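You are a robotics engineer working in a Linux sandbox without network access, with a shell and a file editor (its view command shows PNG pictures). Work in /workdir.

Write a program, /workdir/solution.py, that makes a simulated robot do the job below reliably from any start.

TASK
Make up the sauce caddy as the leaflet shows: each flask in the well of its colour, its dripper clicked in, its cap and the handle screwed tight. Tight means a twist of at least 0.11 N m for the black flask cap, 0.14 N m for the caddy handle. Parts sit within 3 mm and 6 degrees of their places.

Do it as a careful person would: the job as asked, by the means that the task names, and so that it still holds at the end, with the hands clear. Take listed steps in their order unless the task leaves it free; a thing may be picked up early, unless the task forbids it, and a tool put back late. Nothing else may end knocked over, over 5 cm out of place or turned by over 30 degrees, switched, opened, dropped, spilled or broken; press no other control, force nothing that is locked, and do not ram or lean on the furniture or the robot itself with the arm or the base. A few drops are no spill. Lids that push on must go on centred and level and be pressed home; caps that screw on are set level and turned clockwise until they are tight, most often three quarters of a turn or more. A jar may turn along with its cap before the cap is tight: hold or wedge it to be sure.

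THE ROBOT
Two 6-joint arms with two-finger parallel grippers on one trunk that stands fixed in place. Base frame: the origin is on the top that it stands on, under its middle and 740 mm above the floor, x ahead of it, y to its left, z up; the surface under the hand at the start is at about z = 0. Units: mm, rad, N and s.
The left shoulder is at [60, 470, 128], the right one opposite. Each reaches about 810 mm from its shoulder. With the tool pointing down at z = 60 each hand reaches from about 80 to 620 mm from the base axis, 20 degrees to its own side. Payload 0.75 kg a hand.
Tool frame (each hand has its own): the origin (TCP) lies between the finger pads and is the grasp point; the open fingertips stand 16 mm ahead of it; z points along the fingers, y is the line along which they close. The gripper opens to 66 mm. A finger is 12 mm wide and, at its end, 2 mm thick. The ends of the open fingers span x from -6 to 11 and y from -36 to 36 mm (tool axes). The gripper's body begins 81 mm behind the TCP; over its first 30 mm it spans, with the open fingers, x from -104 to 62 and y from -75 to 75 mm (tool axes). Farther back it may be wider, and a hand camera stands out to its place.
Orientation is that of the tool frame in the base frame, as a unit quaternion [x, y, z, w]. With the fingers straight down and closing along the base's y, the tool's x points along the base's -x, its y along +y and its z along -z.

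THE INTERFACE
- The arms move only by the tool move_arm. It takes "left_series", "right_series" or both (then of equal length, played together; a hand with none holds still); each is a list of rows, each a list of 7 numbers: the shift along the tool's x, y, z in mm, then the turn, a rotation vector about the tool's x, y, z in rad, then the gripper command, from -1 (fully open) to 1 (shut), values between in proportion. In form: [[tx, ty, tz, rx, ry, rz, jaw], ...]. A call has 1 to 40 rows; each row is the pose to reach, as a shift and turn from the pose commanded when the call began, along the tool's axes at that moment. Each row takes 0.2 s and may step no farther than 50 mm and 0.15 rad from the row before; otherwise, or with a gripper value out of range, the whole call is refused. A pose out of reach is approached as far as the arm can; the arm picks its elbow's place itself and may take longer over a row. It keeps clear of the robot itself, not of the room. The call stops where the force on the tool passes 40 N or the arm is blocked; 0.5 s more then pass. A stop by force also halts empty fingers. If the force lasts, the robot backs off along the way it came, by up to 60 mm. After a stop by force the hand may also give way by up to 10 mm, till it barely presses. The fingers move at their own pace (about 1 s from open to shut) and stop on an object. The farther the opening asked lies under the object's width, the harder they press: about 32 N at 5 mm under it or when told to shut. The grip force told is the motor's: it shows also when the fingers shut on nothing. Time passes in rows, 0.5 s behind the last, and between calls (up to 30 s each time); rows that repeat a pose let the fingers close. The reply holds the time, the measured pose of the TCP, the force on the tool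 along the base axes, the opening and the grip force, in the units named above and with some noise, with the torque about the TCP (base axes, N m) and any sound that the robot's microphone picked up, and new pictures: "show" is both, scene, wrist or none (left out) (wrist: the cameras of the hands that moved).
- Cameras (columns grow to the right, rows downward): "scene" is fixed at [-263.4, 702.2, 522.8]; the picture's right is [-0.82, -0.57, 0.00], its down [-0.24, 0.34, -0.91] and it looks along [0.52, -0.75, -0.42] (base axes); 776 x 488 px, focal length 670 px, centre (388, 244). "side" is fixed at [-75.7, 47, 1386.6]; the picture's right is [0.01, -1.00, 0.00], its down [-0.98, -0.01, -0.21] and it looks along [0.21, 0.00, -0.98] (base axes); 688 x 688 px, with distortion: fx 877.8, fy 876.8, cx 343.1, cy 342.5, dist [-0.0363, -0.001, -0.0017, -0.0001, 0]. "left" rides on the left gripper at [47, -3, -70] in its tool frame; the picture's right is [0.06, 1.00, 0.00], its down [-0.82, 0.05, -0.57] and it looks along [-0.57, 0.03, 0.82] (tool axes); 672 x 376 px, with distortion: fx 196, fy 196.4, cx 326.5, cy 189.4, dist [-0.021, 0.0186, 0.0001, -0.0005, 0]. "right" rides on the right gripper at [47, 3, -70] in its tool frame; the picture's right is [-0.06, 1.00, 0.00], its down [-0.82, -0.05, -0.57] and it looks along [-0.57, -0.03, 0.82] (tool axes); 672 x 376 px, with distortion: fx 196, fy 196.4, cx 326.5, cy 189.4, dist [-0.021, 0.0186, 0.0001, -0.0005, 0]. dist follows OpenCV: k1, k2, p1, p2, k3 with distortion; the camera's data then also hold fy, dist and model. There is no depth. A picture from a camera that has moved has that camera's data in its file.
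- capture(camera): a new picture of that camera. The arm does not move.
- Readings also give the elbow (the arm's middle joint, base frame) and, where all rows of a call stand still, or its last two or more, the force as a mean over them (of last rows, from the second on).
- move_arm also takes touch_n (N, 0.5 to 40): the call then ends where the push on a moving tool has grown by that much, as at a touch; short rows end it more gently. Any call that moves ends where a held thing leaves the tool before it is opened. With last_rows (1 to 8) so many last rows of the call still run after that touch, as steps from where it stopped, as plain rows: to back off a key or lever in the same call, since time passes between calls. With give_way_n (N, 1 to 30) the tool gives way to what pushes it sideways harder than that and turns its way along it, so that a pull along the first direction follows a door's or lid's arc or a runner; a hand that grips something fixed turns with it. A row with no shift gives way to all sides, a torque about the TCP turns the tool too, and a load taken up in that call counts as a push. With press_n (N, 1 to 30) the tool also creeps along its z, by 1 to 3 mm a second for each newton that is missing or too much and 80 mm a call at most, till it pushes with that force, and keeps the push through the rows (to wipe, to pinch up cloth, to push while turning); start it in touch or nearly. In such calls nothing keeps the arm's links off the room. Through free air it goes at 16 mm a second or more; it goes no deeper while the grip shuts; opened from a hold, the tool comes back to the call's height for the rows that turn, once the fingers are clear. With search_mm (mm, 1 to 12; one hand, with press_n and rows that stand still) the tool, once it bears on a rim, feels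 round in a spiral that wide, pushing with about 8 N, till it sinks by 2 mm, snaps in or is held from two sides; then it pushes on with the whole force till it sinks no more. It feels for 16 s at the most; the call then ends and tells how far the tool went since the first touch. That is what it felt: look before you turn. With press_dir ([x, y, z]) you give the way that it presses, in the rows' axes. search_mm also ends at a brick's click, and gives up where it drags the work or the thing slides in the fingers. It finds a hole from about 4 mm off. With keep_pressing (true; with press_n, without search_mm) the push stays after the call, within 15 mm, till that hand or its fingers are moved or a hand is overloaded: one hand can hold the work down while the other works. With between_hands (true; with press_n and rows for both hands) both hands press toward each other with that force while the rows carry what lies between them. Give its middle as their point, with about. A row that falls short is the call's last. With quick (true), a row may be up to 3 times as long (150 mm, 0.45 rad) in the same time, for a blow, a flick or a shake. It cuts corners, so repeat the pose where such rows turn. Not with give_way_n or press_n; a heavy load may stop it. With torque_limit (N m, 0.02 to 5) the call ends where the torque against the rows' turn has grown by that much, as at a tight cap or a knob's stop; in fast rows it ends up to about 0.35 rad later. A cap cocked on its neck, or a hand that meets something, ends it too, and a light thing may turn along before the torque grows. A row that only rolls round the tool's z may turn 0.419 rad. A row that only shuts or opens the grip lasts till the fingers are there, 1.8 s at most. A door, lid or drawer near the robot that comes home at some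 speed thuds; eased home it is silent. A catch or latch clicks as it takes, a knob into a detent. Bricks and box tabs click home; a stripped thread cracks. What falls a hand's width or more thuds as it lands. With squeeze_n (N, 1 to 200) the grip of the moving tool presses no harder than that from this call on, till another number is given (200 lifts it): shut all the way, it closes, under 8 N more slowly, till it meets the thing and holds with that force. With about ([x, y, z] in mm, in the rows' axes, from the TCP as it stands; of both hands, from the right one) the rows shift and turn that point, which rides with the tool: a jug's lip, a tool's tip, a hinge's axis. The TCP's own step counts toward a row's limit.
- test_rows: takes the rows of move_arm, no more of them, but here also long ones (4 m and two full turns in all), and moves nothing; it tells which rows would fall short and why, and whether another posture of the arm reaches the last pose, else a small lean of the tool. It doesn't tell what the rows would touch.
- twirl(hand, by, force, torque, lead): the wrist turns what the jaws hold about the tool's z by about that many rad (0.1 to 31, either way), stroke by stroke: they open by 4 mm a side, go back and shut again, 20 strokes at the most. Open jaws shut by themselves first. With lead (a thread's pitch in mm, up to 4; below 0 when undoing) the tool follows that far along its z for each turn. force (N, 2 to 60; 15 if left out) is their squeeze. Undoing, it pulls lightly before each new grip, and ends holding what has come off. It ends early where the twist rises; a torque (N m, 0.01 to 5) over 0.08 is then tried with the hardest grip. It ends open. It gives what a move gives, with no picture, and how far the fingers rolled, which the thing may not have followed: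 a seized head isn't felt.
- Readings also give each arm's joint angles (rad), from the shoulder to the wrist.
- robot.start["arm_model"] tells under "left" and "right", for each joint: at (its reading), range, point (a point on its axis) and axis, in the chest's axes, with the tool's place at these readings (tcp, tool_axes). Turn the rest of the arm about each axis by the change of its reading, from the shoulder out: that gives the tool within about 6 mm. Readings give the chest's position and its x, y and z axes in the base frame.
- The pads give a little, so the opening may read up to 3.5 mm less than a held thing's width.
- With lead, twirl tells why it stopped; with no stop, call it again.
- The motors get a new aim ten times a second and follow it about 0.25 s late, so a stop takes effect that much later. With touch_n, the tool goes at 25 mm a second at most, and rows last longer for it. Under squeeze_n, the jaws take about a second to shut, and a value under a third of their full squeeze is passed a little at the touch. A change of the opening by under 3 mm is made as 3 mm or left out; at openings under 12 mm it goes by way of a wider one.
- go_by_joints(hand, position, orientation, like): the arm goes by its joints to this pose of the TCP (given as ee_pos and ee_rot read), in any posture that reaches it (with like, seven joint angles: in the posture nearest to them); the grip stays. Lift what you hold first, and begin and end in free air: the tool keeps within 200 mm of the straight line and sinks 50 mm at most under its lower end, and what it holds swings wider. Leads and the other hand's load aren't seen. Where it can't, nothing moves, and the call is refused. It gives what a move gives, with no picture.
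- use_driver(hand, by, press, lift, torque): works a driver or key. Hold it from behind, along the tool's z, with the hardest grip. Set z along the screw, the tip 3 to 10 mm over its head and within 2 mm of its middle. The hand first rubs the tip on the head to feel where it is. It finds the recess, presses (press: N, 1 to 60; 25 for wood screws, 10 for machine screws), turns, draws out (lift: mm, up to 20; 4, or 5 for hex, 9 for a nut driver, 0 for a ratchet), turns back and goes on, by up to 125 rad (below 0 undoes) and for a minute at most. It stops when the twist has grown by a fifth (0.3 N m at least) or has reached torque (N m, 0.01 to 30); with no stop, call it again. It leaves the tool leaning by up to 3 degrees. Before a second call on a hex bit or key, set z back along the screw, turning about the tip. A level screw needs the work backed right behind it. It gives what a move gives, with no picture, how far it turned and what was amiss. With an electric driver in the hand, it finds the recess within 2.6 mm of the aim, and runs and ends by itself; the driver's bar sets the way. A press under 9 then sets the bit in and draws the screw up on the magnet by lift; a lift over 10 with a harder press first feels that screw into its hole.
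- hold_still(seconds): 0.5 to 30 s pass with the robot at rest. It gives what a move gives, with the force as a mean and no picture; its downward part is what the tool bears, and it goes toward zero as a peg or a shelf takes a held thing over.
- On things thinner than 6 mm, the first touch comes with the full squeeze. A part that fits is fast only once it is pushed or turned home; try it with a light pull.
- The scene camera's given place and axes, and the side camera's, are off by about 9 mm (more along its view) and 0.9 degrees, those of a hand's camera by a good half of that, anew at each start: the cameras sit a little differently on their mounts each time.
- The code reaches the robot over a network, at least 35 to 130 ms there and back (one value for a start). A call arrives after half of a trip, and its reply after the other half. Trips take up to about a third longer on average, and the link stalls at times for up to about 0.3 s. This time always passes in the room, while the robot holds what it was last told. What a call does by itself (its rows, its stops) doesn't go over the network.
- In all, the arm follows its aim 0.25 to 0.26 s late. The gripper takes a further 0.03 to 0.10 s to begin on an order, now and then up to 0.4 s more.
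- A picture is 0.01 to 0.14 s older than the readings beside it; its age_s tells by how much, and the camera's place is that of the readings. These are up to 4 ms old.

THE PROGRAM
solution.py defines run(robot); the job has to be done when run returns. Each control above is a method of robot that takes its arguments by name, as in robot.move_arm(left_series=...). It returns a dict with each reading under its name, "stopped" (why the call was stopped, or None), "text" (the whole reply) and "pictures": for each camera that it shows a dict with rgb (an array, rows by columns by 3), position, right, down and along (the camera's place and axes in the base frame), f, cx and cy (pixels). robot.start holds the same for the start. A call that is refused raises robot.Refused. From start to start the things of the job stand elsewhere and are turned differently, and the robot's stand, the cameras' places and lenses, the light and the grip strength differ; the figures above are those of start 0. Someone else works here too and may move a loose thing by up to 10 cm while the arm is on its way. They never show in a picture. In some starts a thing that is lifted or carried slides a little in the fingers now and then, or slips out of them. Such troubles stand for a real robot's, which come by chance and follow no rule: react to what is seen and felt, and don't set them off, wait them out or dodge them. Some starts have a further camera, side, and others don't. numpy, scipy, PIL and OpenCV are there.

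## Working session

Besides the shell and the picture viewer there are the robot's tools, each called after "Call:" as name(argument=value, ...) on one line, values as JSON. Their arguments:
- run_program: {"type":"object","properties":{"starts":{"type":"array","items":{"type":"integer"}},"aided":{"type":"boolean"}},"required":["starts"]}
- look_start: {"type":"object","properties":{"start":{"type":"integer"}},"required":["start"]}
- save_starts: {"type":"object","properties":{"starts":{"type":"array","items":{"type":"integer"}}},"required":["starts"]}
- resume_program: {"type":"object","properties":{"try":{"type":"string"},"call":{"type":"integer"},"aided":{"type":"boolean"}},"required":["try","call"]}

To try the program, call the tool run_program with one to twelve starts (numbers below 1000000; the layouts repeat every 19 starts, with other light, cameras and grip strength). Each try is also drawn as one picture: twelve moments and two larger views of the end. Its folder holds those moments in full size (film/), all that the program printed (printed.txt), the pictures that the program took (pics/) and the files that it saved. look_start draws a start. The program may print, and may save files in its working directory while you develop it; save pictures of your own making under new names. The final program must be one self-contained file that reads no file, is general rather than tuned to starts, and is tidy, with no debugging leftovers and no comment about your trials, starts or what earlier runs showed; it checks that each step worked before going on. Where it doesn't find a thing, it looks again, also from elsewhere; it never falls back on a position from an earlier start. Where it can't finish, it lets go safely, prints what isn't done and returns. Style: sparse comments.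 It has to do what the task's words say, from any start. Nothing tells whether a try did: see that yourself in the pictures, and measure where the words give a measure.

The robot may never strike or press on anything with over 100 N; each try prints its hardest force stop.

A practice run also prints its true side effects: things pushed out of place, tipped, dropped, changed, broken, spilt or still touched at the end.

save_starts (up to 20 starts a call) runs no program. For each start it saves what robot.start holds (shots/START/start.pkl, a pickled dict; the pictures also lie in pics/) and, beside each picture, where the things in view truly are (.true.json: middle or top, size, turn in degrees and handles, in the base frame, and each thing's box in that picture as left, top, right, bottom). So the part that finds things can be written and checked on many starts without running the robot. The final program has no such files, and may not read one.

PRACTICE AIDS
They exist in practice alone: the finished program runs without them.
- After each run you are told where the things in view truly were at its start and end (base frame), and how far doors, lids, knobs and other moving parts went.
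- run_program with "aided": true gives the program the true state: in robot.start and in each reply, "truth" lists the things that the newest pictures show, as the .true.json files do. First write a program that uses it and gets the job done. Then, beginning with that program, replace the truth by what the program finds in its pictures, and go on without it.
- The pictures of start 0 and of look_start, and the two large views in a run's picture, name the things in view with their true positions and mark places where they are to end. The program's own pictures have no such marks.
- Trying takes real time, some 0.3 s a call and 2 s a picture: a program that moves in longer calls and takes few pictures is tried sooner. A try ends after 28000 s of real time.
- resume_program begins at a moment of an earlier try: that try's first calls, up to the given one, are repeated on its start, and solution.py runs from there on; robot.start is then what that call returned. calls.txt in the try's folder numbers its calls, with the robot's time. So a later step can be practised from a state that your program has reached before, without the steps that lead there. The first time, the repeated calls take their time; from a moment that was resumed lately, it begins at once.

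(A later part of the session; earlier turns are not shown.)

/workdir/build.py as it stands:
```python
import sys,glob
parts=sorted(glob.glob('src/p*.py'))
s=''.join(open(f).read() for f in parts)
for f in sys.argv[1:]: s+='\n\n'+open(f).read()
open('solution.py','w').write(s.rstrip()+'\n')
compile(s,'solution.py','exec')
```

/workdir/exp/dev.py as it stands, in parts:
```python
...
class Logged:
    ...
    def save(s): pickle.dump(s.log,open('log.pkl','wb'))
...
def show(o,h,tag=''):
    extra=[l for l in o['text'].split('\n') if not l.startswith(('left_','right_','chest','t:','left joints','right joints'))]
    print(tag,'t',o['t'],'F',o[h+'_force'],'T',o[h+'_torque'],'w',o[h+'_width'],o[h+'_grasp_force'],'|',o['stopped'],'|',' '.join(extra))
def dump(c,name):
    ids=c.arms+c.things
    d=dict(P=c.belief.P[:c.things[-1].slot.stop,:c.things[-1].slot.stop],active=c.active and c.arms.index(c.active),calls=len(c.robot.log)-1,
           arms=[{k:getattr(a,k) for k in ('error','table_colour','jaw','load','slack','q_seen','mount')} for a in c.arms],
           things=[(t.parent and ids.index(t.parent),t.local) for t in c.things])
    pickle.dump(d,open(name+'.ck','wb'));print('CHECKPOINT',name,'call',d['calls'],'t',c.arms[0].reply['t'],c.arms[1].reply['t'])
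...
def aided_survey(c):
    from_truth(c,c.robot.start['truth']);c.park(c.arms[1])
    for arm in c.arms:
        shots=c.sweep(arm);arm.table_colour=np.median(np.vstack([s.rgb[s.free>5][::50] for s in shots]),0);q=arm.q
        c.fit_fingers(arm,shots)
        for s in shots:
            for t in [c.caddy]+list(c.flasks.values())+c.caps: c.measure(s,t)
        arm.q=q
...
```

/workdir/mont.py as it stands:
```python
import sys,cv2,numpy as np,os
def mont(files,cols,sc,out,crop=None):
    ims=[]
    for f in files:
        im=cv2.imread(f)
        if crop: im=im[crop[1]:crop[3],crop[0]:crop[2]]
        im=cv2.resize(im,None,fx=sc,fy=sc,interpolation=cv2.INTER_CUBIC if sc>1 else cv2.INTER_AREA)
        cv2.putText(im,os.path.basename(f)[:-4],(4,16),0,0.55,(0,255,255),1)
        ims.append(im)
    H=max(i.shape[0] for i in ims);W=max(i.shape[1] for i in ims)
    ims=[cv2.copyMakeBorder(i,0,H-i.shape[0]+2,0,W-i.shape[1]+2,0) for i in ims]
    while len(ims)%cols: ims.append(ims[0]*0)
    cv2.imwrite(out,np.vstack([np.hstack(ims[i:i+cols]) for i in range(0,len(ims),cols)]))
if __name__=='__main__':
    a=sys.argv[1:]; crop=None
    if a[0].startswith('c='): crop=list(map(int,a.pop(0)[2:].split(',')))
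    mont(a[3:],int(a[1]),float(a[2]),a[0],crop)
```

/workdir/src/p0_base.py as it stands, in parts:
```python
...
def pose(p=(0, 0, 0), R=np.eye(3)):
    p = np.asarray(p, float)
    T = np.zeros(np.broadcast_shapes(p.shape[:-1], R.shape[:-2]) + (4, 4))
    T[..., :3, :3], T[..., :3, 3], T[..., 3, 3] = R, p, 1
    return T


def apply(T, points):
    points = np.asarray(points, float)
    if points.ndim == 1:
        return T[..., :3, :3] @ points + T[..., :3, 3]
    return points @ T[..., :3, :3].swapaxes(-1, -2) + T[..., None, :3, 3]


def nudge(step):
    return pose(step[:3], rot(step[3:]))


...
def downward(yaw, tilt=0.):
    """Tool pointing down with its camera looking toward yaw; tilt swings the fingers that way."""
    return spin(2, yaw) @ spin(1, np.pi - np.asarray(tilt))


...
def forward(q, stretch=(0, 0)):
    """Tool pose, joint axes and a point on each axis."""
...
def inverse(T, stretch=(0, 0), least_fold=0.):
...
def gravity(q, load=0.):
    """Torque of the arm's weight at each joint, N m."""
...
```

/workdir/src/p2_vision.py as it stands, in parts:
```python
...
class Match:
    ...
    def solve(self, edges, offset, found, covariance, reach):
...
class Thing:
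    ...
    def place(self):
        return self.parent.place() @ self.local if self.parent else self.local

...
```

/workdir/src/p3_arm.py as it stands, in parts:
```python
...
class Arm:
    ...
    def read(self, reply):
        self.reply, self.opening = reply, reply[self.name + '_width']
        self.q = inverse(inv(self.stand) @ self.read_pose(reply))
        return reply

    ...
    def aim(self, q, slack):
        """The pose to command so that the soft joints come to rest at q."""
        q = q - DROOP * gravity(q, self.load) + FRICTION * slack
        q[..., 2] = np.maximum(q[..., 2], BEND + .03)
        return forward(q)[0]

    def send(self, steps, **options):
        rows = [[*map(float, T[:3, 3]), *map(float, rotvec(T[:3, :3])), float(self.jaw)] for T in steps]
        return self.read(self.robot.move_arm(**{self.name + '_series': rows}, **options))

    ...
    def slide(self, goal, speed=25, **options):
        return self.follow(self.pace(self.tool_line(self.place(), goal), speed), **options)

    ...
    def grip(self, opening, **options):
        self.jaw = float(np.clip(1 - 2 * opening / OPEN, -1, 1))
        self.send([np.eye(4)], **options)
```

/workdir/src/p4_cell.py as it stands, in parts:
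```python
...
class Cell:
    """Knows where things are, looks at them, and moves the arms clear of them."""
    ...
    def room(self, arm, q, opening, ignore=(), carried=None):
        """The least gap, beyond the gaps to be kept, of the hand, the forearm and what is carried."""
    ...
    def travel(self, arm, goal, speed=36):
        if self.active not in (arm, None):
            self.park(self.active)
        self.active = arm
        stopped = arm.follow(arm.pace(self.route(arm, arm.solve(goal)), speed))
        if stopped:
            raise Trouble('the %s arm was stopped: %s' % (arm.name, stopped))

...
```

View /workdir/runs/011_start0/film.png

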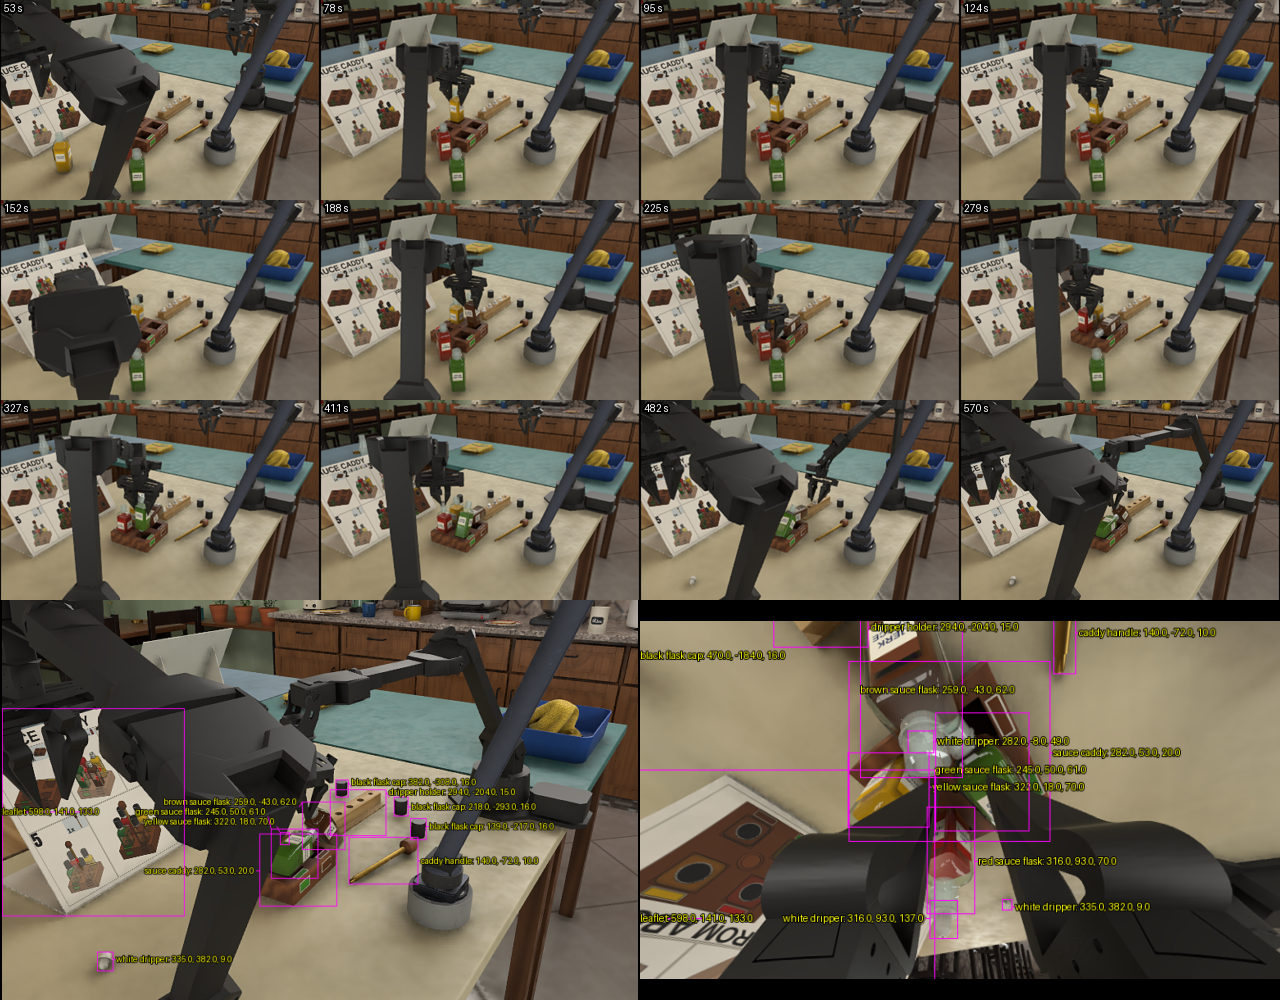

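```bash
cd /workdir && cut -c1-260 runs/011_start0/printed.txt | head -80; tail -30 runs/010_start0/printed.txt | cut -c1-220
```

```text
red 14.695681291922863 left 160.0
  look  4 caddy n0 sh0.00 su-1 [0. 0. 0. 0. 0. 0.] | holder n290 sh0.92 su3 [ 1.45  0.58  1.22 -0.04 -0.16  0.26] | dripper n43 sh0.86 su3 [-0.51 -0.08 -0.3  -0.02 -0.01  0.01] | dripper n22 sh1.00 su0 [-0.01  0.01 -0.25 -0.01  0.02  0.  ] | dripper n0 sh0.00 
  look  6 holder n244 sh0.76 su1 [ 0.17 -0.5  -0.13 -0.01 -0.01  0.03] | dripper n39 sh0.92 su2 [-0.05  0.3   0.2  -0.02  0.02  0.01]
[ 1.06  0.25 -1.46  0.02  0.08  0.05]
  look  12 dripper n40 sh0.93 su1 [-0.03  0.02 -0.28  0.02 -0.02 -0.01]
grip t 384.0 F [0.0, 1.9, -0.1] T [-0.07, -0.04, 0.11] w 10.4 31.9 | None | 
  look  14 dripper n21 sh1.00 su6 [-0.9   2.15  0.14 -0.   -0.   -0.  ]
lift t 386.1 F [2.4, -9.4, -1.9] T [0.05, 0.04, 0.05] w 10.4 32.4 | None | 
  look  16 dripper n22 sh0.82 su0 [-0.12  0.07  0.28  0.71  0.47  0.  ]
held [ 5.52  0.2  20.53] [-0.89 -0.13  0.45]
  look  18 caddy n189 sh0.61 su1 [ 0.45  0.14 -0.09  0.05 -0.02 -0.06] | red flask n163 sh0.83 su4 [-0.4   0.4   0.47  0.07 -0.11  0.47] | yellow flask n68 sh0.87 su1 [ 0.06 -0.12 -0.29 -0.   -0.08  0.16] | green flask n112 sh0.27 su1 [ 0.    0.22  0.32  0.12 
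CHECKPOINT hover_red call 18 t 390.0 371.0
  look  20 caddy n174 sh0.75 su2 [ 0.35 -0.25 -0.14  0.01  0.03  0.01] | red flask n168 sh0.81 su1 [-0.17  0.2   0.13  0.11 -0.02  0.2 ] | dripper n21 sh0.86 su0 [-0.07 -0.08  0.07 -0.14  0.04 -0.  ]
DIRECT [ 1.58  1.55 12.09  0.28 -0.29  0.09] [-1.33 -0.57  0.62 -0.04  0.   -0.62]
in t 397.8 F [-0.6, 0.0, 2.8] T [0.1, 0.03, 0.06] w 10.4 32.7 | None | 
  look  28 caddy n185 sh0.66 su2 [ 0.28  0.24 -0.06  0.04  0.04  0.01] | red flask n161 sh0.81 su1 [-0.04  0.13  0.18  0.07 -0.02  0.13] | dripper n21 sh0.86 su0 [-0.07 -0.06  0.1  -0.2   0.14 -0.  ]
DIRECT [-0.29  0.47 11.3  -0.13  0.15  0.22] [ 2.73  1.46  7.16  0.35 -0.81  0.11]
in t 404.6 F [0.3, 0.5, 8.8] T [0.13, 0.03, 0.02] w 10.4 32.4 | None | 
  look  35 caddy n188 sh0.69 su0 [ 0.01 -0.   -0.07  0.02  0.04  0.02] | red flask n160 sh0.79 su0 [-0.09  0.1   0.08  0.04 -0.01  0.1 ] | dripper n21 sh0.86 su0 [-0.05 -0.05  0.07 -0.2   0.08 -0.  ]
DIRECT [ 1.91 -0.08 11.3   0.15 -0.29 -0.28] [-0.26 -0.15  0.31 -0.03  0.14  0.09]
in t 411.4 F [-0.3, -1.6, 3.6] T [0.05, 0.06, 0.0] w 10.4 32.0 | None | 
  look  43 caddy n184 sh0.68 su0 [-0.05  0.03 -0.09  0.03  0.02  0.01] | red flask n165 sh0.78 su0 [-0.08  0.06  0.03  0.02 -0.02  0.07] | dripper n22 sh0.86 su0 [-0.08 -0.01  0.13  0.08  0.16 -0.  ]
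DIRECT [ 0.34 -0.36 11.03  0.1  -0.02  0.16] [ 0.17 -0.13  0.31  0.27  0.02 -0.02]
in t 417.3 F [-0.2, 0.2, 3.0] T [0.16, 0.05, 0.05] w 10.4 32.4 | None | 
press t 419.8 F [-1.1, -0.4, 11.5] T [0.13, 0.09, 0.03] w 10.4 32.3 | None | 
[ 4.09  1.08  0.25  0.75 -1.38 -0.09]
  look  49 dripper n21 sh1.00 su1 [-0.36 -0.22  0.6  -0.8   0.87 -0.  ]
open t 421.2 F [-2.7, -0.4, 7.9] T [0.04, -0.08, 0.07] w 25.2 0.0 | None | 
  look  52 caddy n172 sh0.64 su0 [ 0.24  0.03  0.06  0.03 -0.01 -0.  ] | red flask n155 sh0.83 su0 [ 0.07 -0.01  0.01  0.03 -0.    0.01] | dripper n39 sh0.92 su1 [ 0.03 -0.1   0.56  0.06 -1.14 -0.  ]
[  0.04  -0.07 124.52]
green 18.29247367887968 left 150.0
  look  55 caddy n0 sh0.00 su-1 [0. 0. 0. 0. 0. 0.] | holder n236 sh0.83 su2 [-0.08  1.22  0.6   0.09 -0.06 -0.56] | dripper n44 sh0.82 su1 [-0.71  0.19 -0.18 -0.05  0.03 -0.  ] | dripper n24 sh1.00 su1 [ 0.07  0.2   0.17 -0.01 -0.02  0.01] | dripper n0 sh0.00
  look  57 holder n248 sh0.78 su2 [-0.25 -0.11 -0.64 -0.05 -0.02  0.1 ] | dripper n37 sh0.86 su0 [-0.03  0.06 -0.18  0.01 -0.   -0.01]
[ 0.02 -0.25 -1.03  0.28 -0.03 -0.42]
  look  60 dripper n37 sh0.84 su1 [ 0.13  0.07  0.26  0.01 -0.05 -0.01]
grip t 432.6 F [3.1, -11.2, 2.2] T [0.12, 0.08, 0.0] w 10.4 32.0 | None | 
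  look  62 dripper n23 sh1.00 su0 [ 0.24 -0.11  0.02  0.01  0.    0.  ]
lift t 434.6 F [-0.1, 0.6, -4.0] T [-0.11, -0.02, 0.05] w 10.4 31.5 | None | 
  look  64 dripper n29 sh0.52 su6 [-0.8  -0.43 -2.05  0.58 -1.76 -0.06]
held [ 8.02  0.03 21.74] [-0.1   0.13 -0.49]
  look  66 caddy n216 sh0.72 su2 [ 0.48  0.49 -0.29 -0.01 -0.02  0.06] | red flask n207 sh0.79 su16 [ 0.13 -0.63 -0.82  0.01  0.11 -0.06] | yellow flask n107 sh0.85 su1 [-0.08 -0.04 -0.19  0.04 -0.01  0.11] | green flask n145 sh0.39 su2 [-0.02 -0.27  0.05  0.0
CHECKPOINT hover_green call 66 t 438.1 371.0
  look  68 caddy n257 sh0.77 su2 [ 0.34  0.36  0.22 -0.05 -0.05 -0.01] | green flask n167 sh0.35 su1 [-0.08  0.32 -0.25  0.05 -0.01  0.06] | dripper n23 sh0.74 su0 [ 0.    0.02 -0.    0.    0.    0.  ]
DIRECT [-0.1  -0.   10.45  0.07 -0.04  0.18] [ 0.8   0.55  2.84  0.21 -0.03 -0.19]
in t 442.7 F [0.4, -0.3, 2.8] T [0.11, 0.08, 0.04] w 10.4 31.9 | None | 
  look  72 caddy n254 sh0.75 su2 [-0.32 -0.06 -0.29 -0.06  0.03 -0.02] | green flask n176 sh0.39 su1 [-0.08  0.1  -0.21  0.    0.02 -0.17] | dripper n23 sh0.83 su0 [ 0.01 -0.06  0.09 -0.01  0.01  0.  ]
DIRECT [ 0.22  0.14 10.18 -0.19 -0.34  0.24] [ 1.65 -1.27 -0.19  0.06  0.49 -0.52]
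in t 447.0 F [0.1, -1.5, 2.0] T [0.02, 0.01, 0.01] w 10.4 32.2 | None | 
  look  76 caddy n251 sh0.73 su1 [ 0.09  0.18  0.03 -0.04 -0.   -0.02] | green flask n175 sh0.39 su1 [ 0.01  0.12 -0.03 -0.04  0.   -0.16] | dripper n23 sh0.74 su0 [ 0.02 -0.05  0.08 -0.01  0.    0.  ]
DIRECT [-0.01  0.16 12.04  0.38 -0.01  0.02] [-0.12  0.85  0.4   0.19 -0.11 -0.01]
in t 452.8 F [0.3, 0.3, 3.6] T [0.11, 0.09, 0.02] w 10.4 32.4 | None | 
  look  82 caddy n250 sh0.73 su2 [ 0.22 -0.04  0.23 -0.04 -0.   -0.01] | green flask n177 sh0.41 su1 [-0.12  0.04 -0.12 -0.02 -0.   -0.17] | dripper n23 sh0.74 su0 [ 0.01 -0.05  0.04 -0.01 -0.    0.  ]
DIRECT [ 1.5  -0.02 11.07 -0.02 -0.23  0.16] [-0.24  0.27  1.94  0.01  0.07 -0.2 ]
in t 460.1 F [-0.8, -0.4, 2.2] T [0.14, 0.04, 0.0] w 10.4 31.8 | None | 
press t 462.7 F [-2.2, 6.7, 17.3] T [0.24, 0.13, 0.02] w 10.4 32.1 | None | 
[  4.73   3.25 -41.38   1.    -1.43  -0.08]
  look  90 dripper n0 sh0.00 su-1 [0. 0. 0. 0. 0. 0.]
open t 463.7 F [-0.1, -0.3, 2.5] T [0.04, 0.01, -0.01] w 26.3 0.1 | None | 
  look  93 caddy n318 sh0.79 su1 [ 0.22  0.14 -0.06 -0.06 -0.04  0.01] | green flask n235 sh0.38 su0 [ 0.07  0.14 -0.06  0.01  0.01 -0.16] | dripper n35 sh0.66 su6 [ 0.13  0.48 -2.08  1.05  3.1   0.02]
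[ -0.02   0.25 122.22]
yellow 19.974259336367318 right 150.0
  look  97 caddy n72 sh0.53 su2 [-0.84  1.2   1.1   0.12  0.05  0.02] | holder n286 sh0.80 su1 [-1.68  0.45  0.33 -0.05  0.14 -0.02] | dripper n29 sh1.00 su5 [-0.81 -0.49  0.19  0.08 -0.02  0.02] | dripper n55 sh0.87 su0 [ 0.12  0.03  0.11  0.01 -0.    0.  ]
  look  99 holder n322 sh0.68 su0 [-0.12 -0.15 -0.37 -0.    0.03 -0.01] | dripper n31 sh0.94 su2 [-0.3  -0.2   0.38  0.03  0.01  0.02]
[ 0.31 -0.2   0.74  0.23  0.36 -0.5 ]
  look  102 dripper n31 sh1.00 su2 [ 0.02  0.34 -0.27  0.05  0.04 -0.03]
grip t 483.3 F [4.1, 4.2, -0.7] T [0.03, 0.05, 0.02] w 10.4 32.7 | None | 
  look  104 dripper n19 sh0.95 su1 [-0.    1.01  0.05 -0.02  0.    0.  ]
lift t 485.4 F [-0.6, 0.6, -5.3] T [0.05, -0.03, -0.02] w 10.4 31.5 | None | 
  look  106 dripper n24 sh0.50 su10 [ 1.73  0.72 -2.17  0.13  2.37  0.02]
held [ 7.86  0.28 22.07] [-0.22  0.21 -0.59]
  look  108 caddy n137 sh0.61 su2 [-0.9   0.32 -0.35  0.03  0.02  0.01] | red flask n85 sh0.72 su6 [-0.01 -0.41 -0.61 -0.03  0.07 -0.08] | yellow flask n217 sh0.65 su6 [ 0.75 -0.18  0.29  0.03 -0.01  0.01] | green flask n114 sh0.05 su1 [-0.11  0.19  0.56  0.03
CHECKPOINT hover_yellow call 108 t 473.1 488.8
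  look  110 caddy n159 sh0.61 su2 [-0.09  0.35 -0.39 -0.01 -0.03 -0.07] | yellow flask n231 sh0.65 su6 [ 0.46 -0.35  0.25  0.09 -0.09 -0.04] | dripper n19 sh0.89 su1 [ 0.15  0.18 -0.03 -0.    0.    0.  ]
DIRECT [ 0.3  -0.19 10.32 -0.25 -0.18 -0.18] [-1.9   0.52  2.57  0.57  0.49  0.09]
in t 496.8 F [1.0, 0.9, 3.3] T [-0.11, 0.06, -0.03] w 10.4 32.0 | None | 
  look  118 caddy n172 sh0.58 su1 [-0.14  0.26  0.05  0.02 -0.01 -0.01] | yellow flask n228 sh0.65 su2 [ 0.19 -0.19  0.23  0.06 -0.04  0.07] | dripper n21 sh0.95 su0 [ 0.12  0.07  0.04 -0.01  0.01  0.  ]
DIRECT [ 0.06 -0.14 11.72  0.07  0.06  0.15] [-0.13 -1.81  3.14 -0.29  0.65 -0.18]
in t 503.4 F [0.2, 1.1, 2.2] T [-0.13, 0.03, 0.01] w 10.4 32.0 | None | 
  look  125 caddy n168 sh0.59 su2 [-0.37  0.08  0.11  0.01  0.01 -0.01] | yellow flask n226 sh0.65 su3 [ 0.07 -0.26  0.25  0.06 -0.04  0.05] | dripper n20 sh1.00 su0 [ 0.11  0.03  0.01 -0.01  0.    0.  ]
DIRECT [-1.51 -0.82 13.1  -0.11  0.78 -0.17] [-2.86 -2.33  8.23 -0.08  1.01  0.39]
[-37.29  37.48   8.75]
  spin 0 -7.477000424919549 44.03992868675423
  look  205 caddy n205 sh0.94 su1 [ 0.49 -0.71 -0.29 -0.11  0.02 -0.02] | green flask n193 sh0.82 su1 [-0.1  -0.18  0.29 -0.03  0.05  0.26]
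  look  212 green flask n372 sh0.87 su3 [-0.68 -0.52 -0.29 -0.01  0.03  0.18]
  look  214 green flask n324 sh0.84 su1 [ 0.3   0.02  0.17 -0.01 -0.05 -0.38]
held [12.68 -0.26 79.41] [ 0.21 -0.36 -0.67]
  look  216 green flask n323 sh0.82 su0 [ 0.03  0.04  0.17  0.   -0.08  0.  ]
  spin 0 -7.621608866366397 20.661782954525904
CHECKPOINT hover_green call 217 t 308.2 58.5
  look  219 caddy n277 sh0.84 su2 [ 0.14  0.75 -0.59  0.01  0.03  0.04] | green flask n324 sh0.55 su0 [ 0.    0.    0.14 -0.02 -0.06  0.  ]
DIRECT [-0.1  -0.13  3.93 -0.25 -0.27 -0.02] [-0.46 -0.91 -7.27 -0.17 -0.2  -0.23]
  look  226 caddy n272 sh0.85 su1 [ 0.15  0.4   0.31  0.03 -0.05  0.01] | green flask n323 sh0.56 su0 [ 0.06  0.01  0.04 -0.01 -0.07  0.01]
DIRECT [ 0.92  0.6   3.05  0.12 -0.22  0.17] [-1.14 -0.86 -6.77 -0.03 -0.05 -0.22]
  look  234 caddy n252 sh0.83 su0 [-0.19  0.07 -0.04  0.    0.   -0.01] | green flask n323 sh0.62 su0 [-0.01  0.01 -0.03 -0.01  0.01  0.01]
DIRECT [ 0.85 -0.04  3.74 -0.04 -0.2   0.02] [ 0.36  0.15 -1.55  0.04 -0.13 -0.  ]
  look  242 caddy n287 sh0.84 su0 [-0.06  0.06 -0.08 -0.01  0.    0.08] | green flask n323 sh0.54 su0 [ 0.03 -0.01 -0.   -0.   -0.03  0.  ]
DIRECT [-1.3   0.25  3.04  0.04  0.19  0.28] [ 0.69  0.12 -1.31  0.04 -0.29 -0.24]
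  look  250 caddy n286 sh0.84 su1 [ 0.31 -0.39 -0.08  0.   -0.   -0.03] | green flask n323 sh0.57 su0 [ 0.03  0.    0.08 -0.   -0.06 -0.01]
TILT [-1.5  1.5] [ 1.48 -1.11  7.55 -5.41 -5.9  -0.43] [-0.79  0.17 -8.8  -1.56 -1.39  0.09]
  look  256 caddy n287 sh0.84 su1 [-0.28  0.33 -0.    0.01 -0.02 -0.02] | green flask n325 sh0.52 su0 [-0.02  0.03  0.02  0.    0.    0.  ]
TILT [ 1.5 -1.5] [ 4.4  -4.87  6.98 -5.66 -5.64 -0.02] [ 0.63  0.08 -7.74 -0.81 -1.34  0.02]
  look  260 caddy n274 sh0.86 su0 [ 0.21 -0.12  0.03  0.01 -0.01 -0.01] | green flask n325 sh0.57 su0 [-0.   -0.01  0.05 -0.01 -0.03 -0.01]
TILT [1.5 1.5] [ 3.97 -0.98  7.29 -5.7  -5.65  0.07] [ 4.58  1.    0.72 -1.25 -2.21 -0.22]
  look  265 caddy n266 sh0.85 su1 [ 0.    0.27 -0.18 -0.    0.    0.04] | green flask n324 sh0.54 su0 [ 0.02  0.03  0.01 -0.   -0.03 -0.  ]
TILT [ 1.5 -1.5] [ 3.77 -3.95  6.71 -5.59 -5.73 -0.21] [ 0.59 -1.53 -6.63 -1.57 -1.24  0.26]
[  0.97   0.23 -30.78   0.07  -0.38   0.27]
down t 367.8 F [-1.1, 5.1, 11.3] T [0.18, 0.58, -0.17] w 41.4 31.9 | None | 
  look  272 caddy n373 sh0.80 su0 [ 0.08 -0.05 -0.18 -0.03  0.03 -0.08] | green flask n177 sh0.73 su4 [ 0.16  0.65  1.37 -0.24  0.22  0.12]
[-36.84 -36.39   9.28]
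CHECKPOINT flasks call 272 t 370.5 58.5
```

```bash
cd /workdir && sed -n 80,100p runs/011_start0/printed.txt | cut -c1-220; grep -i -n "click\|sound" runs/011_start0/printed.txt | cut -c1-200; python - <<'E'
import pickle
L=pickle.load(open('runs/011_start0/log.pkl','rb'))
for i,(n,k,o) in enumerate(L):
    if 'press_n' in k: print(i,k['press_n'],o['text'][-900:],[ (t['name'],t['centre']) for t in o.get('truth',[]) if 'dripper' in t['name']]);print()
for i in (49,52,93,140,143,146):
    n,k,o=L[i];print(i,n,[ (t['name'],t['centre']) for t in o.get('truth',[]) if 'white' in t['name']])
E
python mont.py c=500,300,1500,1128 v/a.png 3 0.55 runs/011_start0/a1.png runs/011_start0/a2.png runs/011_start0/a3.png runs/011_start0/a4.png runs/011_start0/a5.png runs/011_start0/a6.png
```

```text
DIRECT [-1.51 -0.82 13.1  -0.11  0.78 -0.17] [-2.86 -2.33  8.23 -0.08  1.01  0.39]
in t 511.0 F [1.2, 3.5, 9.6] T [-0.1, 0.1, -0.07] w 10.4 32.1 | None | 
  look  133 caddy n179 sh0.60 su2 [ 0.24  0.2  -0.27  0.   -0.06 -0.02] | yellow flask n212 sh0.71 su2 [ 0.14 -0.15  0.17  0.04 -0.01  0.05] | dripper n20 sh1.00 su0 [ 0.1  -0.04  0.17 -0.01 -0.01  0.  ]
DIRECT [ 0.72 -1.4   9.23 -0.29 -0.33  0.08] [-1.16 -0.52  5.74  0.17  0.41  0.4 ]
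in t 517.7 F [0.7, 0.3, 2.2] T [-0.04, 0.04, -0.03] w 10.4 31.7 | None | 
press t 520.2 F [-3.5, -3.2, 20.4] T [-0.12, 0.06, -0.02] w 10.4 32.2 | None | 
[-10.07  -0.35   1.39   0.18   4.09   0.13]
  look  141 dripper n19 sh1.00 su5 [ 0.57 -0.13  1.25 -0.15 -3.38  0.01]
open t 521.3 F [-1.6, -1.4, 17.0] T [0.04, 0.16, 0.06] w 26.6 0.0 | None | heard: snap
  look  144 caddy n167 sh0.59 su1 [-0.52  0.28  0.2   0.05  0.04  0.03] | yellow flask n233 sh0.65 su5 [ 0.33 -0.35  0.18  0.05 -0.03 -0.03] | dripper n31 sh0.97 su0 [ 0.   -0.12  0.02 -0.17  0.26  0.  ]
[ -0.01  -0.08 124.  ]
brown 7.9161261277510135 right 180.0
  look  147 caddy n0 sh0.00 su-1 [0. 0. 0. 0. 0. 0.] | holder n332 sh0.60 su1 [ 1.16 -0.29 -0.13 -0.03 -0.05  0.16] | dripper n35 sh0.94 su0 [ 0.16  0.06 -0.09 -0.02 -0.02 -0.  ]
  look  149 holder n354 sh0.78 su1 [-0.12  0.06 -0.07  0.11  0.04 -0.05] | dripper n41 sh0.90 su1 [-0.12  0.05  0.26  0.01  0.02  0.  ]
[ 0.46  0.27  0.63  0.01 -0.02 -0.14]
  look  151 dripper n45 sh0.80 su1 [0.   0.23 0.16 0.02 0.02 0.  ]
grip t 533.0 F [0.2, 0.7, 3.6] T [-0.09, 0.03, 0.1] w 10.4 32.0 | None | 
  look  153 dripper n23 sh0.83 su3 [ 0.41  1.31  0.41 -0.02 -0.01  0.  ]
lift t 535.1 F [-0.5, 0.4, -4.3] T [-0.01, -0.09, -0.07] w 10.4 32.0 | None | 
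  look  155 dripper n24 sh0.79 su0 [ 0.16 -0.23 -0.17 -0.66 -0.51 -0.  ]
held [ 4.28  0.15 20.23] [-0.31  1.01 -0.39]
48 10 t: 419.8
left_ee_pos: [313.6, 90.6, 155.3]
left_ee_rot: [0.424, 0.883, -0.112, 0.166]
left_force: [-1.1, -0.4, 11.5]
left_mean force: [-0.93, -0.63, 10.66]
left_torque: [0.13, 0.09, 0.03]
left_width: 10.4
left_grasp_force: 32.3
left_joint angles: [0.969, 0.101, 0.0, 1.744, 0.037, 0.897, 0.058]
left_elbow: [110.9, 396.0, 420.0]
right_ee_pos: [267.9, -439.7, 306.2]
right_ee_rot: [0.008, 1.0, -0.017, 0.002]
right_force: [2.9, 1.7, 1.2]
right_mean force: [2.3, 1.57, 1.41]
right_torque: [0.07, -0.07, -0.04]
right_width: 65.9
right_grasp_force: 0.2
right_joint angles: [0.175, -0.454, 0.0, 1.747, -0.033, 1.852, 0.182]
right_elbow: [-17.0, -483.8, 424.0]
left joints allow a turn about the tool's z of: [2.967, -2.967]
chest position: [-0.1, 0.1, 128.0]
chest axes: [[1.0, 0.0, 0.0001], [0.0, 1.0, 0.0], [-0.0001, 0.0, 1.0]] [('white dripper', [317.0, 89.0, 137.0]), ('white dripper', [295.0, -160.0, 34.0]), ('white dripper', [294.0, -202.0, 34.0]), ('white dripper', [292.0, -244.0, 34.0]), ('dripper holder', [294.0, -202.0, 15.0])]

89 15 t: 462.7
left_ee_pos: [242.6, 83.9, 115.5]
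left_ee_rot: [0.528, 0.801, -0.171, 0.224]
left_force: [-2.2, 6.7, 17.3]
left_mean force: [-0.96, 1.14, 5.97]
left_torque: [0.24, 0.13, 0.02]
left_width: 10.4
left_grasp_force: 32.1
left_joint angles: [1.093, -0.007, 0.0, 2.082, 0.161, 0.506, -0.19]
left_elbow: [86.2, 419.1, 428.0]
right_ee_pos: [267.9, -439.7, 306.2]
right_ee_rot: [0.008, 1.0, -0.017, 0.002]
right_force: [2.7, 3.0, 1.5]
right_mean force: [2.55, 1.63, 1.28]
right_torque: [0.02, -0.06, 0.0]
right_width: 65.9
right_grasp_force: 0.0
right_joint angles: [0.175, -0.454, 0.0, 1.747, -0.033, 1.852, 0.182]
right_elbow: [-17.0, -483.8, 424.0]
left joints allow a turn about the tool's z of: [2.793, -3.142]
chest position: [-0.1, 0.1, 128.0]
chest axes: [[1.0, 0.0, 0.0001], [0.0, 1.0, 0.0], [-0.0001, 0.0, 1.0]] [('white dripper', [316.0, 93.0, 137.0]), ('white dripper', [244.0, 82.0, 96.0]), ('white dripper', [294.0, -202.0, 34.0]), ('white dripper', [292.0, -244.0, 34.0]), ('dripper holder', [294.0, -202.0, 15.0])]

140 20 t: 520.2
left_ee_pos: [269.6, 435.7, 309.0]
left_ee_rot: [-0.011, 1.0, -0.018, 0.008]
left_force: [2.9, -1.3, 2.9]
left_mean force: [3.54, -0.82, 3.29]
left_torque: [0.0, 0.07, -0.09]
left_width: 26.3
left_grasp_force: 0.2
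left_joint angles: [0.131, -0.459, 0.0, 1.742, 0.035, 1.838, 0.162]
left_elbow: [-19.0, 479.8, 423.1]
right_ee_pos: [322.3, 24.4, 154.8]
right_ee_rot: [-0.513, 0.806, 0.15, 0.256]
right_force: [-3.5, -3.2, 20.4]
right_mean force: [-1.49, -1.23, 15.11]
right_torque: [-0.12, 0.06, -0.02]
right_width: 10.4
right_grasp_force: 32.2
right_joint angles: [1.08, 0.337, 0.0, 1.478, 0.014, 0.726, -0.063]
right_elbow: [133.0, -332.9, 392.1]
right joints allow a turn about the tool's z of: [3.142, -2.967]
chest position: [-0.1, 0.1, 128.0]
chest axes: [[1.0, 0.0, 0.0002], [0.0, 1.0, 0.0], [-0.0002, 0.0, 1.0]] [('white dripper', [316.0, 93.0, 137.0]), ('white dripper', [335.0, 382.0, 9.0]), ('white dripper', [325.0, 26.0, 138.0]), ('white dripper', [292.0, -245.0, 34.0]), ('dripper holder', [294.0, -203.0, 15.0])]

187 28 t: 567.3
left_ee_pos: [269.5, 435.8, 309.1]
left_ee_rot: [-0.011, 1.0, -0.018, 0.008]
left_force: [3.5, -0.5, 3.5]
left_mean force: [3.44, -0.84, 3.17]
left_torque: [-0.02, 0.09, -0.06]
left_width: 26.3
left_grasp_force: 0.0
left_joint angles: [0.131, -0.459, 0.0, 1.742, 0.035, 1.838, 0.162]
left_elbow: [-19.0, 479.8, 423.1]
right_ee_pos: [259.5, 15.2, 102.4]
right_ee_rot: [-0.525, 0.851, -0.004, 0.033]
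right_force: [-0.4, -1.8, 13.0]
right_mean force: [0.12, -0.32, 5.36]
right_torque: [-0.22, 0.13, 0.07]
right_width: 10.4
right_grasp_force: 32.2
right_joint angles: [1.199, 0.597, 0.0, 1.112, -0.047, 1.386, 0.099]
right_elbow: [139.0, -267.0, 343.0]
right joints allow a turn about the tool's z of: [2.967, -3.142]
chest position: [-0.1, 0.1, 128.0]
chest axes: [[1.0, 0.0, 0.0001], [0.0, 1.0, 0.0], [-0.0001, 0.0, 1.0]] [('white dripper', [316.0, 93.0, 137.0]), ('white dripper', [335.0, 382.0, 9.0]), ('white dripper', [322.0, 18.0, 136.0]), ('white dripper', [257.0, 10.0, 87.0]), ('dripper holder', [294.0, -204.0, 15.0])]

49 capture [('white dripper', [317.0, 89.0, 137.0]), ('white dripper', [295.0, -160.0, 34.0]), ('white dripper', [294.0, -202.0, 34.0]), ('white dripper', [292.0, -244.0, 34.0])]
52 capture [('white dripper', [315.0, 93.0, 137.0]), ('white dripper', [295.0, -160.0, 34.0]), ('white dripper', [294.0, -202.0, 34.0]), ('white dripper', [292.0, -244.0, 34.0])]
93 capture [('white dripper', [316.0, 93.0, 137.0]), ('white dripper', [313.0, 384.0, 9.0]), ('white dripper', [294.0, -202.0, 34.0]), ('white dripper', [292.0, -244.0, 34.0])]
140 move_arm [('white dripper', [316.0, 93.0, 137.0]), ('white dripper', [335.0, 382.0, 9.0]), ('white dripper', [325.0, 26.0, 138.0]), ('white dripper', [292.0, -245.0, 34.0])]
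143 move_arm [('white dripper', [316.0, 93.0, 137.0]), ('white dripper', [335.0, 382.0, 9.0]), ('white dripper', [322.0, 18.0, 136.0]), ('white dripper', [292.0, -245.0, 34.0])]
146 move_arm [('white dripper', [316.0, 93.0, 137.0]), ('white dripper', [335.0, 382.0, 9.0]), ('white dripper', [322.0, 18.0, 136.0]), ('white dripper', [292.0, -245.0, 34.0])]
```

```bash
cd /workdir && cat > t_stiff.py <<'E'
import pickle,sys
exec(open('src/p0_base.py').read())
np.set_printoptions(precision=3,suppress=True,linewidth=200)
rows=[]
for run in ['009_start0','010_start0','011_start0']:
    L=pickle.load(open('runs/%s/log.pkl'%run,'rb'))
    for (n0,k0,o0),(n,k,o) in zip(L[1:],L[2:]):
        if n!='move_arm' or len(k)!=1: continue
        h=list(k)[0].split('_')[0];r=np.array(k[h+'_series'][-1]);st=pose((60,470*(1 if h=='left' else -1),128))
        if norm(r[:3])>45 or norm(r[:3])<1: continue
        def rd(o):
            T=inv(st)@pose(o[h+'_ee_pos'],Rotation.from_quat(o[h+'_ee_rot']).as_matrix());q=inverse(T);_,ax,pt=forward(q)
            tau=np.cross(ax,(T[:3,3]-pt)/1000)@np.array(o[h+'_force'])+ax@np.array(o[h+'_torque'])
            return T,q,tau
        T0,q0,t0=rd(o0);T1,q1,t1=rd(o)
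        dc=inverse(T0@nudge(r[:6]))-q0
        rows.append(np.r_[dc-(q1-q0),t1-t0,gravity(q1)-gravity(q0),o[h+'_force'][2]-o0[h+'_force'][2]])
A=np.array(rows);print(len(A))
for j in range(6):
    x=A[:,j];y=A[:,6+j];g=A[:,12+j]
    M=np.c_[x,g] if g.std()>1e-3 else x[:,None]
    s=np.linalg.lstsq(M,y,rcond=None)[0];print(j,s,'res',(y-M@s).std(),'sd',y.std(),x.std(),'inv',np.linalg.lstsq(y[:,None],x,rcond=None)[0])
E
python t_stiff.py
```

```text
Traceback (most recent call last):
  File "/workdir/t_stiff.py", line 15, in <module>
    T0,q0,t0=rd(o0);T1,q1,t1=rd(o)
             ~~^^^^
  File "/workdir/t_stiff.py", line 12, in rd
    T=inv(st)@pose(o[h+'_ee_pos'],Rotation.from_quat(o[h+'_ee_rot']).as_matrix());q=inverse(T);_,ax,pt=forward(q)
                   ~^^^^^^^^^^^^^
KeyError: 'left_ee_pos'
```

```bash
cd /workdir && sed -i "s/    for (n0,k0,o0),(n,k,o) in zip(L\[1:\],L\[2:\]):/    L=[x for x in L if 'left_ee_pos' in x[2]]\n    for (n0,k0,o0),(n,k,o) in zip(L[1:],L[2:]):/" t_stiff.py && python t_stiff.py; cat t_play.py | head -40; python - <<'E'
import pickle
L=pickle.load(open('/workdir/runs/011_start0/log.pkl','rb'))
print(L[4][0],L[4][2].keys()); print(L[143][2].keys())
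E
```

```text
326
0 [-30.274] res 0.4150366524263327 sd 0.44667402407657897 0.0054649578294588665 inv [-0.005]
1 [-58.849   1.159] res 1.693826178821898 sd 1.8840002524636488 0.014364027440869728 inv [-0.003]
2 [-192.215   -1.997] res 1.50399895804448 sd 2.70374564695777 0.011773327166964005 inv [-0.004]
3 [-1.156 -0.869] res 0.20706751293391307 sd 0.20875100065725924 0.00468872746126826 inv [0.]
4 [ 26.452 -53.995] res 1.5039880037527402 sd 1.6031705533758787 0.006659438924590961 inv [0.001]
5 [-7.667  0.342] res 0.06592548942040746 sd 0.08986652141137612 0.007943510863294426 inv [-0.06]
import pickle
from kin import *
from t_fit import grav
np.set_printoptions(precision=2,suppress=True,linewidth=220)
for run in ['005_start14','005_start11','005_start33']:
    log=pickle.load(open(f'runs/{run}/log.pkl','rb'))
    if run.endswith('14'): print(log[5][2]['text'])
    for h in ['left','right']:
        E=[];G=[];S=[];prev=None
        for l in log[1:]:
            if l[0]!='move_arm' or h+'_series' not in l[1]: continue
            qc=ik(h,*l[3][h]);q=ik(h,np.array(l[2][h+'_ee_pos']),Ro.from_quat(l[2][h+'_ee_rot']).as_matrix())
            if prev is not None and l[2].get('pictures'):
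                E.append(q-qc);G.append(grav(h,q));S.append(np.where(abs(q-prev)>.03,np.sign(q-prev),np.nan))
            prev=q
        E,G,S=map(np.array,(E,G,S))
        out=[]
        for j in range(6):
            k=np.isfinite(S[:,j]);A=np.c_[G[k,j],-S[k,j],-S[k,j]*abs(G[k,j])]
            w=np.linalg.solve(A.T@A+np.diag([.01,.01,.1]),A.T@E[k,j]*1e3);out.append('%s %.1f'%(w,(E[k,j]*1e3-A@w).std()))
        print(run[4:],h,' | '.join(out))
print(G.mean(0),G.std(0))
capture dict_keys(['stopped', 'text', 'taken', 'truth', 'pictures'])
dict_keys(['stopped', 'text', 't', 'left_ee_pos', 'left_ee_rot', 'left_force', 'left_torque', 'left_width', 'left_grasp_force', 'left_joint angles', 'left_elbow', 'right_ee_pos', 'right_ee_rot', 'right_force', 'right_torque', 'right_width', 'right_grasp_force', 'right_joint angles', 'right_elbow', "right joints allow a turn about the tool's z of", 'chest position', 'chest axes', 'truth', 'pictures'])
```

```bash
cd /workdir && cat > exp/e5.py <<'E'
def run(robot):
    r=Logged(robot);c=Cell(r);data=[]
    try:
        aided_survey(c)
        for arm,x,y,yaw,tilt in [(0,230,290,0,0),(0,400,230,-30,25),(1,400,-60,40,30),(1,250,-90,60,0)]:
            arm=c.arms[arm];h=arm.name
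            T=lambda z:pose((x,y,z),downward(*np.radians([yaw,tilt])))@pose((-4,0,-16))
            if c.room(arm,arm.solve(T(15))[None],10)[0]<0: print('blocked',x,y);continue
            arm.grip(0);c.travel(arm,T(25));arm.slide(T(1),5);show(arm.reply,h,'touch')
            cmd=arm.aim(arm.q,arm.slack)
            for d in [(0,0,-4),(0,0,-4),(0,0,-4),(0,0,-4),(0,0,-4),(4,0,0),(-8,0,0),(4,4,0),(0,-8,0),(0,4,0),(0,0,8),(0,0,8)]:
                new=pose(d)@cmd;o=arm.send([inv(cmd)@new]*4);cmd=new
                data.append((h,inverse(cmd),arm.q.copy(),o[h+'_mean force'],o[h+'_torque'],apply(arm.place(),(4,0,16))))
                print(d,1e3*(inverse(cmd)-arm.q),o[h+'_mean force'],o[h+'_torque'],apply(arm.place(),(4,0,16))-(x,y,0),o['stopped'])
            arm.slide(T(40))
        pickle.dump(data,open('stiff.pkl','wb'))
    except Exception: traceback.print_exc(file=sys.stdout)
    finally: r.save()
E
python build.py exp/dev.py exp/e5.py
```

```text
(no output)
```

Call:
run_program(starts=[0], aided=true)

```text
start 0: the program ran to its end; ended at 104 s after 62 calls; force stops 1, the hardest at 42 N; side effects: none; picture: runs/012_start0/film.png
truly, at the start (base frame, mm): sauce caddy middle [281.0, 52.0, 20.0], turned -85.0 degrees; red sauce flask middle [242.0, 180.0, 62.0], turned 144.0 degrees; yellow sauce flask middle [357.0, 323.0, 62.0], turned -52.0 degrees; green sauce flask middle [122.0, 262.0, 62.0], turned -52.0 degrees; brown sauce flask middle [172.0, 355.0, 62.0], turned -129.0 degrees; white dripper middle [295.0, -119.0, 34.0], turned -92.0 degrees; black flask cap middle [139.0, -217.0, 16.0], turned 78.0 degrees; white dripper middle [294.0, -161.0, 34.0], turned -92.0 degrees; black flask cap middle [470.0, -184.0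, 16.0], turned 75.0 degrees; white dripper middle [293.0, -203.0, 34.0], turned -92.0 degrees; black flask cap middle [382.0, -308.0, 16.0], turned 177.0 degrees; white dripper middle [292.0, -245.0, 34.0], turned -92.0 degrees; black flask cap middle [218.0, -293.0, 16.0], turned -160.0 degrees; caddy handle middle [140.0, -72.0, 10.0], turned 1.0 degrees; dripper holder middle [293.0, -203.0, 15.0], turned -92.0 degrees; leaflet middle [598.0, 141.0, 133.0], turned -86.0 degrees
truly, at the end (base frame, mm): sauce caddy middle [281.0, 52.0, 20.0], turned -85.0 degrees; red sauce flask middle [242.0, 180.0, 62.0], turned 144.0 degrees; yellow sauce flask middle [357.0, 323.0, 62.0], turned -52.0 degrees; green sauce flask middle [122.0, 262.0, 62.0], turned -52.0 degrees; brown sauce flask middle [172.0, 355.0, 62.0], turned -129.0 degrees; white dripper middle [295.0, -119.0, 34.0], turned -92.0 degrees; black flask cap middle [139.0, -217.0, 16.0], turned 78.0 degrees; white dripper middle [294.0, -161.0, 34.0], turned -92.0 degrees; black flask cap middle [470.0, -184.0, 16.0], turned 75.0 degrees; white dripper middle [293.0, -203.0, 34.0], turned -92.0 degrees; black flask cap middle [382.0, -308.0, 16.0], turned 177.0 degrees; white dripper middle [292.0, -245.0, 34.0], turned -92.0 degrees; black flask cap middle [218.0, -293.0, 16.0], turned -160.0 degrees; caddy handle middle [140.0, -72.0, 10.0], turned 1.0 degrees; dripper holder middle [293.0, -203.0, 15.0], turned -92.0 degrees; leaflet middle [598.0, 141.0, 133.0], turned -86.0 degrees
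 0.28, -0.03] [4.39 5.23 3.82] None
(4, 0, 0) [-11.2   30.07  -7.14   9.3   -1.47  -9.66] [-15.85, -16.51, 28.51] [-0.32, 0.27, -0.03] [4.39 5.26 3.84] None
(-8, 0, 0) [ 1.7  18.51 11.45  2.25 -1.26  5.75] [-9.04, -9.27, 29.13] [-0.35, 0.28, 0.0] [4.52 5.33 3.84] None
(4, 4, 0) [-0.03 31.2  -9.08  5.28 -0.25 -3.81] [-15.95, -18.69, 27.63] [-0.16, 0.14, -0.01] [4.49 5.31 3.81] None
(0, -8, 0) [-9.6  17.08 12.9   8.32 -0.6  -8.18] [-8.68, -7.35, 26.19] [-0.31, 0.19, -0.08] [4.52 5.41 3.77] None
(0, 4, 0) [-3.98 25.4  -1.93  6.59  6.97 -2.54] [-12.44, -13.71, 27.19] [-0.15, 0.14, 0.05] [4.52 5.41 3.87] None
(0, 0, 8) [-3.04  7.56 -0.41  9.37 16.9  -6.94] [-6.22, -6.15, 15.6] [0.03, -0.02, 0.03] [4.59 5.39 3.85] None
(0, 0, 8) [ -3.    -8.96  -0.51  16.03  25.51 -15.16] [1.23, 2.01, 6.42] [0.2, -0.2, 0.03] [4.35 5.04 3.91] None
touch t 86.5 F [1.1, 1.5, 3.0] T [-0.02, 0.08, 0.06] w 0.0 24.8 | None | 
(0, 0, -4) [  4.61  -2.12   2.76  -2.25 -13.82   5.48] [-0.76, -1.6, 9.88] [-0.14, 0.11, 0.06] [0.09 1.09 1.46] None
(0, 0, -4) [  4.4    5.1    6.34  -2.46 -24.61   5.64] [-1.3, -2.84, 16.62] [-0.31, 0.22, 0.04] [-0.01  1.09  1.46] None
(0, 0, -4) [  3.87  13.23   8.37  -1.28 -33.12   5.71] [-2.68, -5.7, 23.85] [-0.5, 0.36, 0.0] [0.02 1.1  1.44] None
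(0, 0, -4) [  3.91  22.21   9.    -2.07 -39.94   6.38] [-3.86, -7.89, 30.39] [-0.7, 0.45, 0.06] [-0.05  1.14  1.43] None
(0, 0, -4) [  3.74  32.32   7.68  -1.48 -44.31   6.06] [-4.38, -9.41, 36.62] [-0.81, 0.48, 0.04] [0.   1.08 1.41] None
(4, 0, 0) [  0.91  36.83  -0.29   4.03 -41.61  -4.32] [-6.57, -12.91, 36.31] [0.04, -0.06, 0.03] [ 2.94 -0.46  1.4 ] stopped in row 3 (right hand): the force on the tool passed its limit at 42 N (the readings are from after the stop); the commanded pose is now the measured one
(-8, 0, 0) [  9.33  29.8   13.3    3.66 -48.04   1.73] [5.57, 6.1, 0.56] [-0.03, 0.01, 0.07] [-0.58  0.53  1.69] None
(4, 4, 0) [ -0.55  43.17  -6.52   3.09 -46.21  -3.46] [-2.07, -6.32, 0.19] [0.05, -0.1, 0.02] [-2.83  1.58  2.61] None
(0, -8, 0) [ -8.6   28.2   16.68   1.97 -49.01  -8.06] [3.13, 7.82, 0.55] [-0.06, 0.03, -0.04] [-3.37  0.85  1.79] None
(0, 4, 0) [ -5.27  37.01   0.51   3.16 -47.15  -5.48] [-0.89, -1.6, -0.69] [0.05, -0.07, 0.03] [-3.92 -0.03  1.61] None
(0, 0, 8) [ -4.73  22.05  -4.7    3.56 -44.18  -5.41] [-0.45, -0.66, -3.51] [0.03, -0.06, 0.0] [-5.22 -3.24  1.99] None
(0, 0, 8) [ -4.56  18.46  -2.58   2.77 -47.13  -4.75] [-0.37, -0.29, -4.19] [0.05, -0.09, 0.01] [-5.55 -3.55  9.04] None
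```

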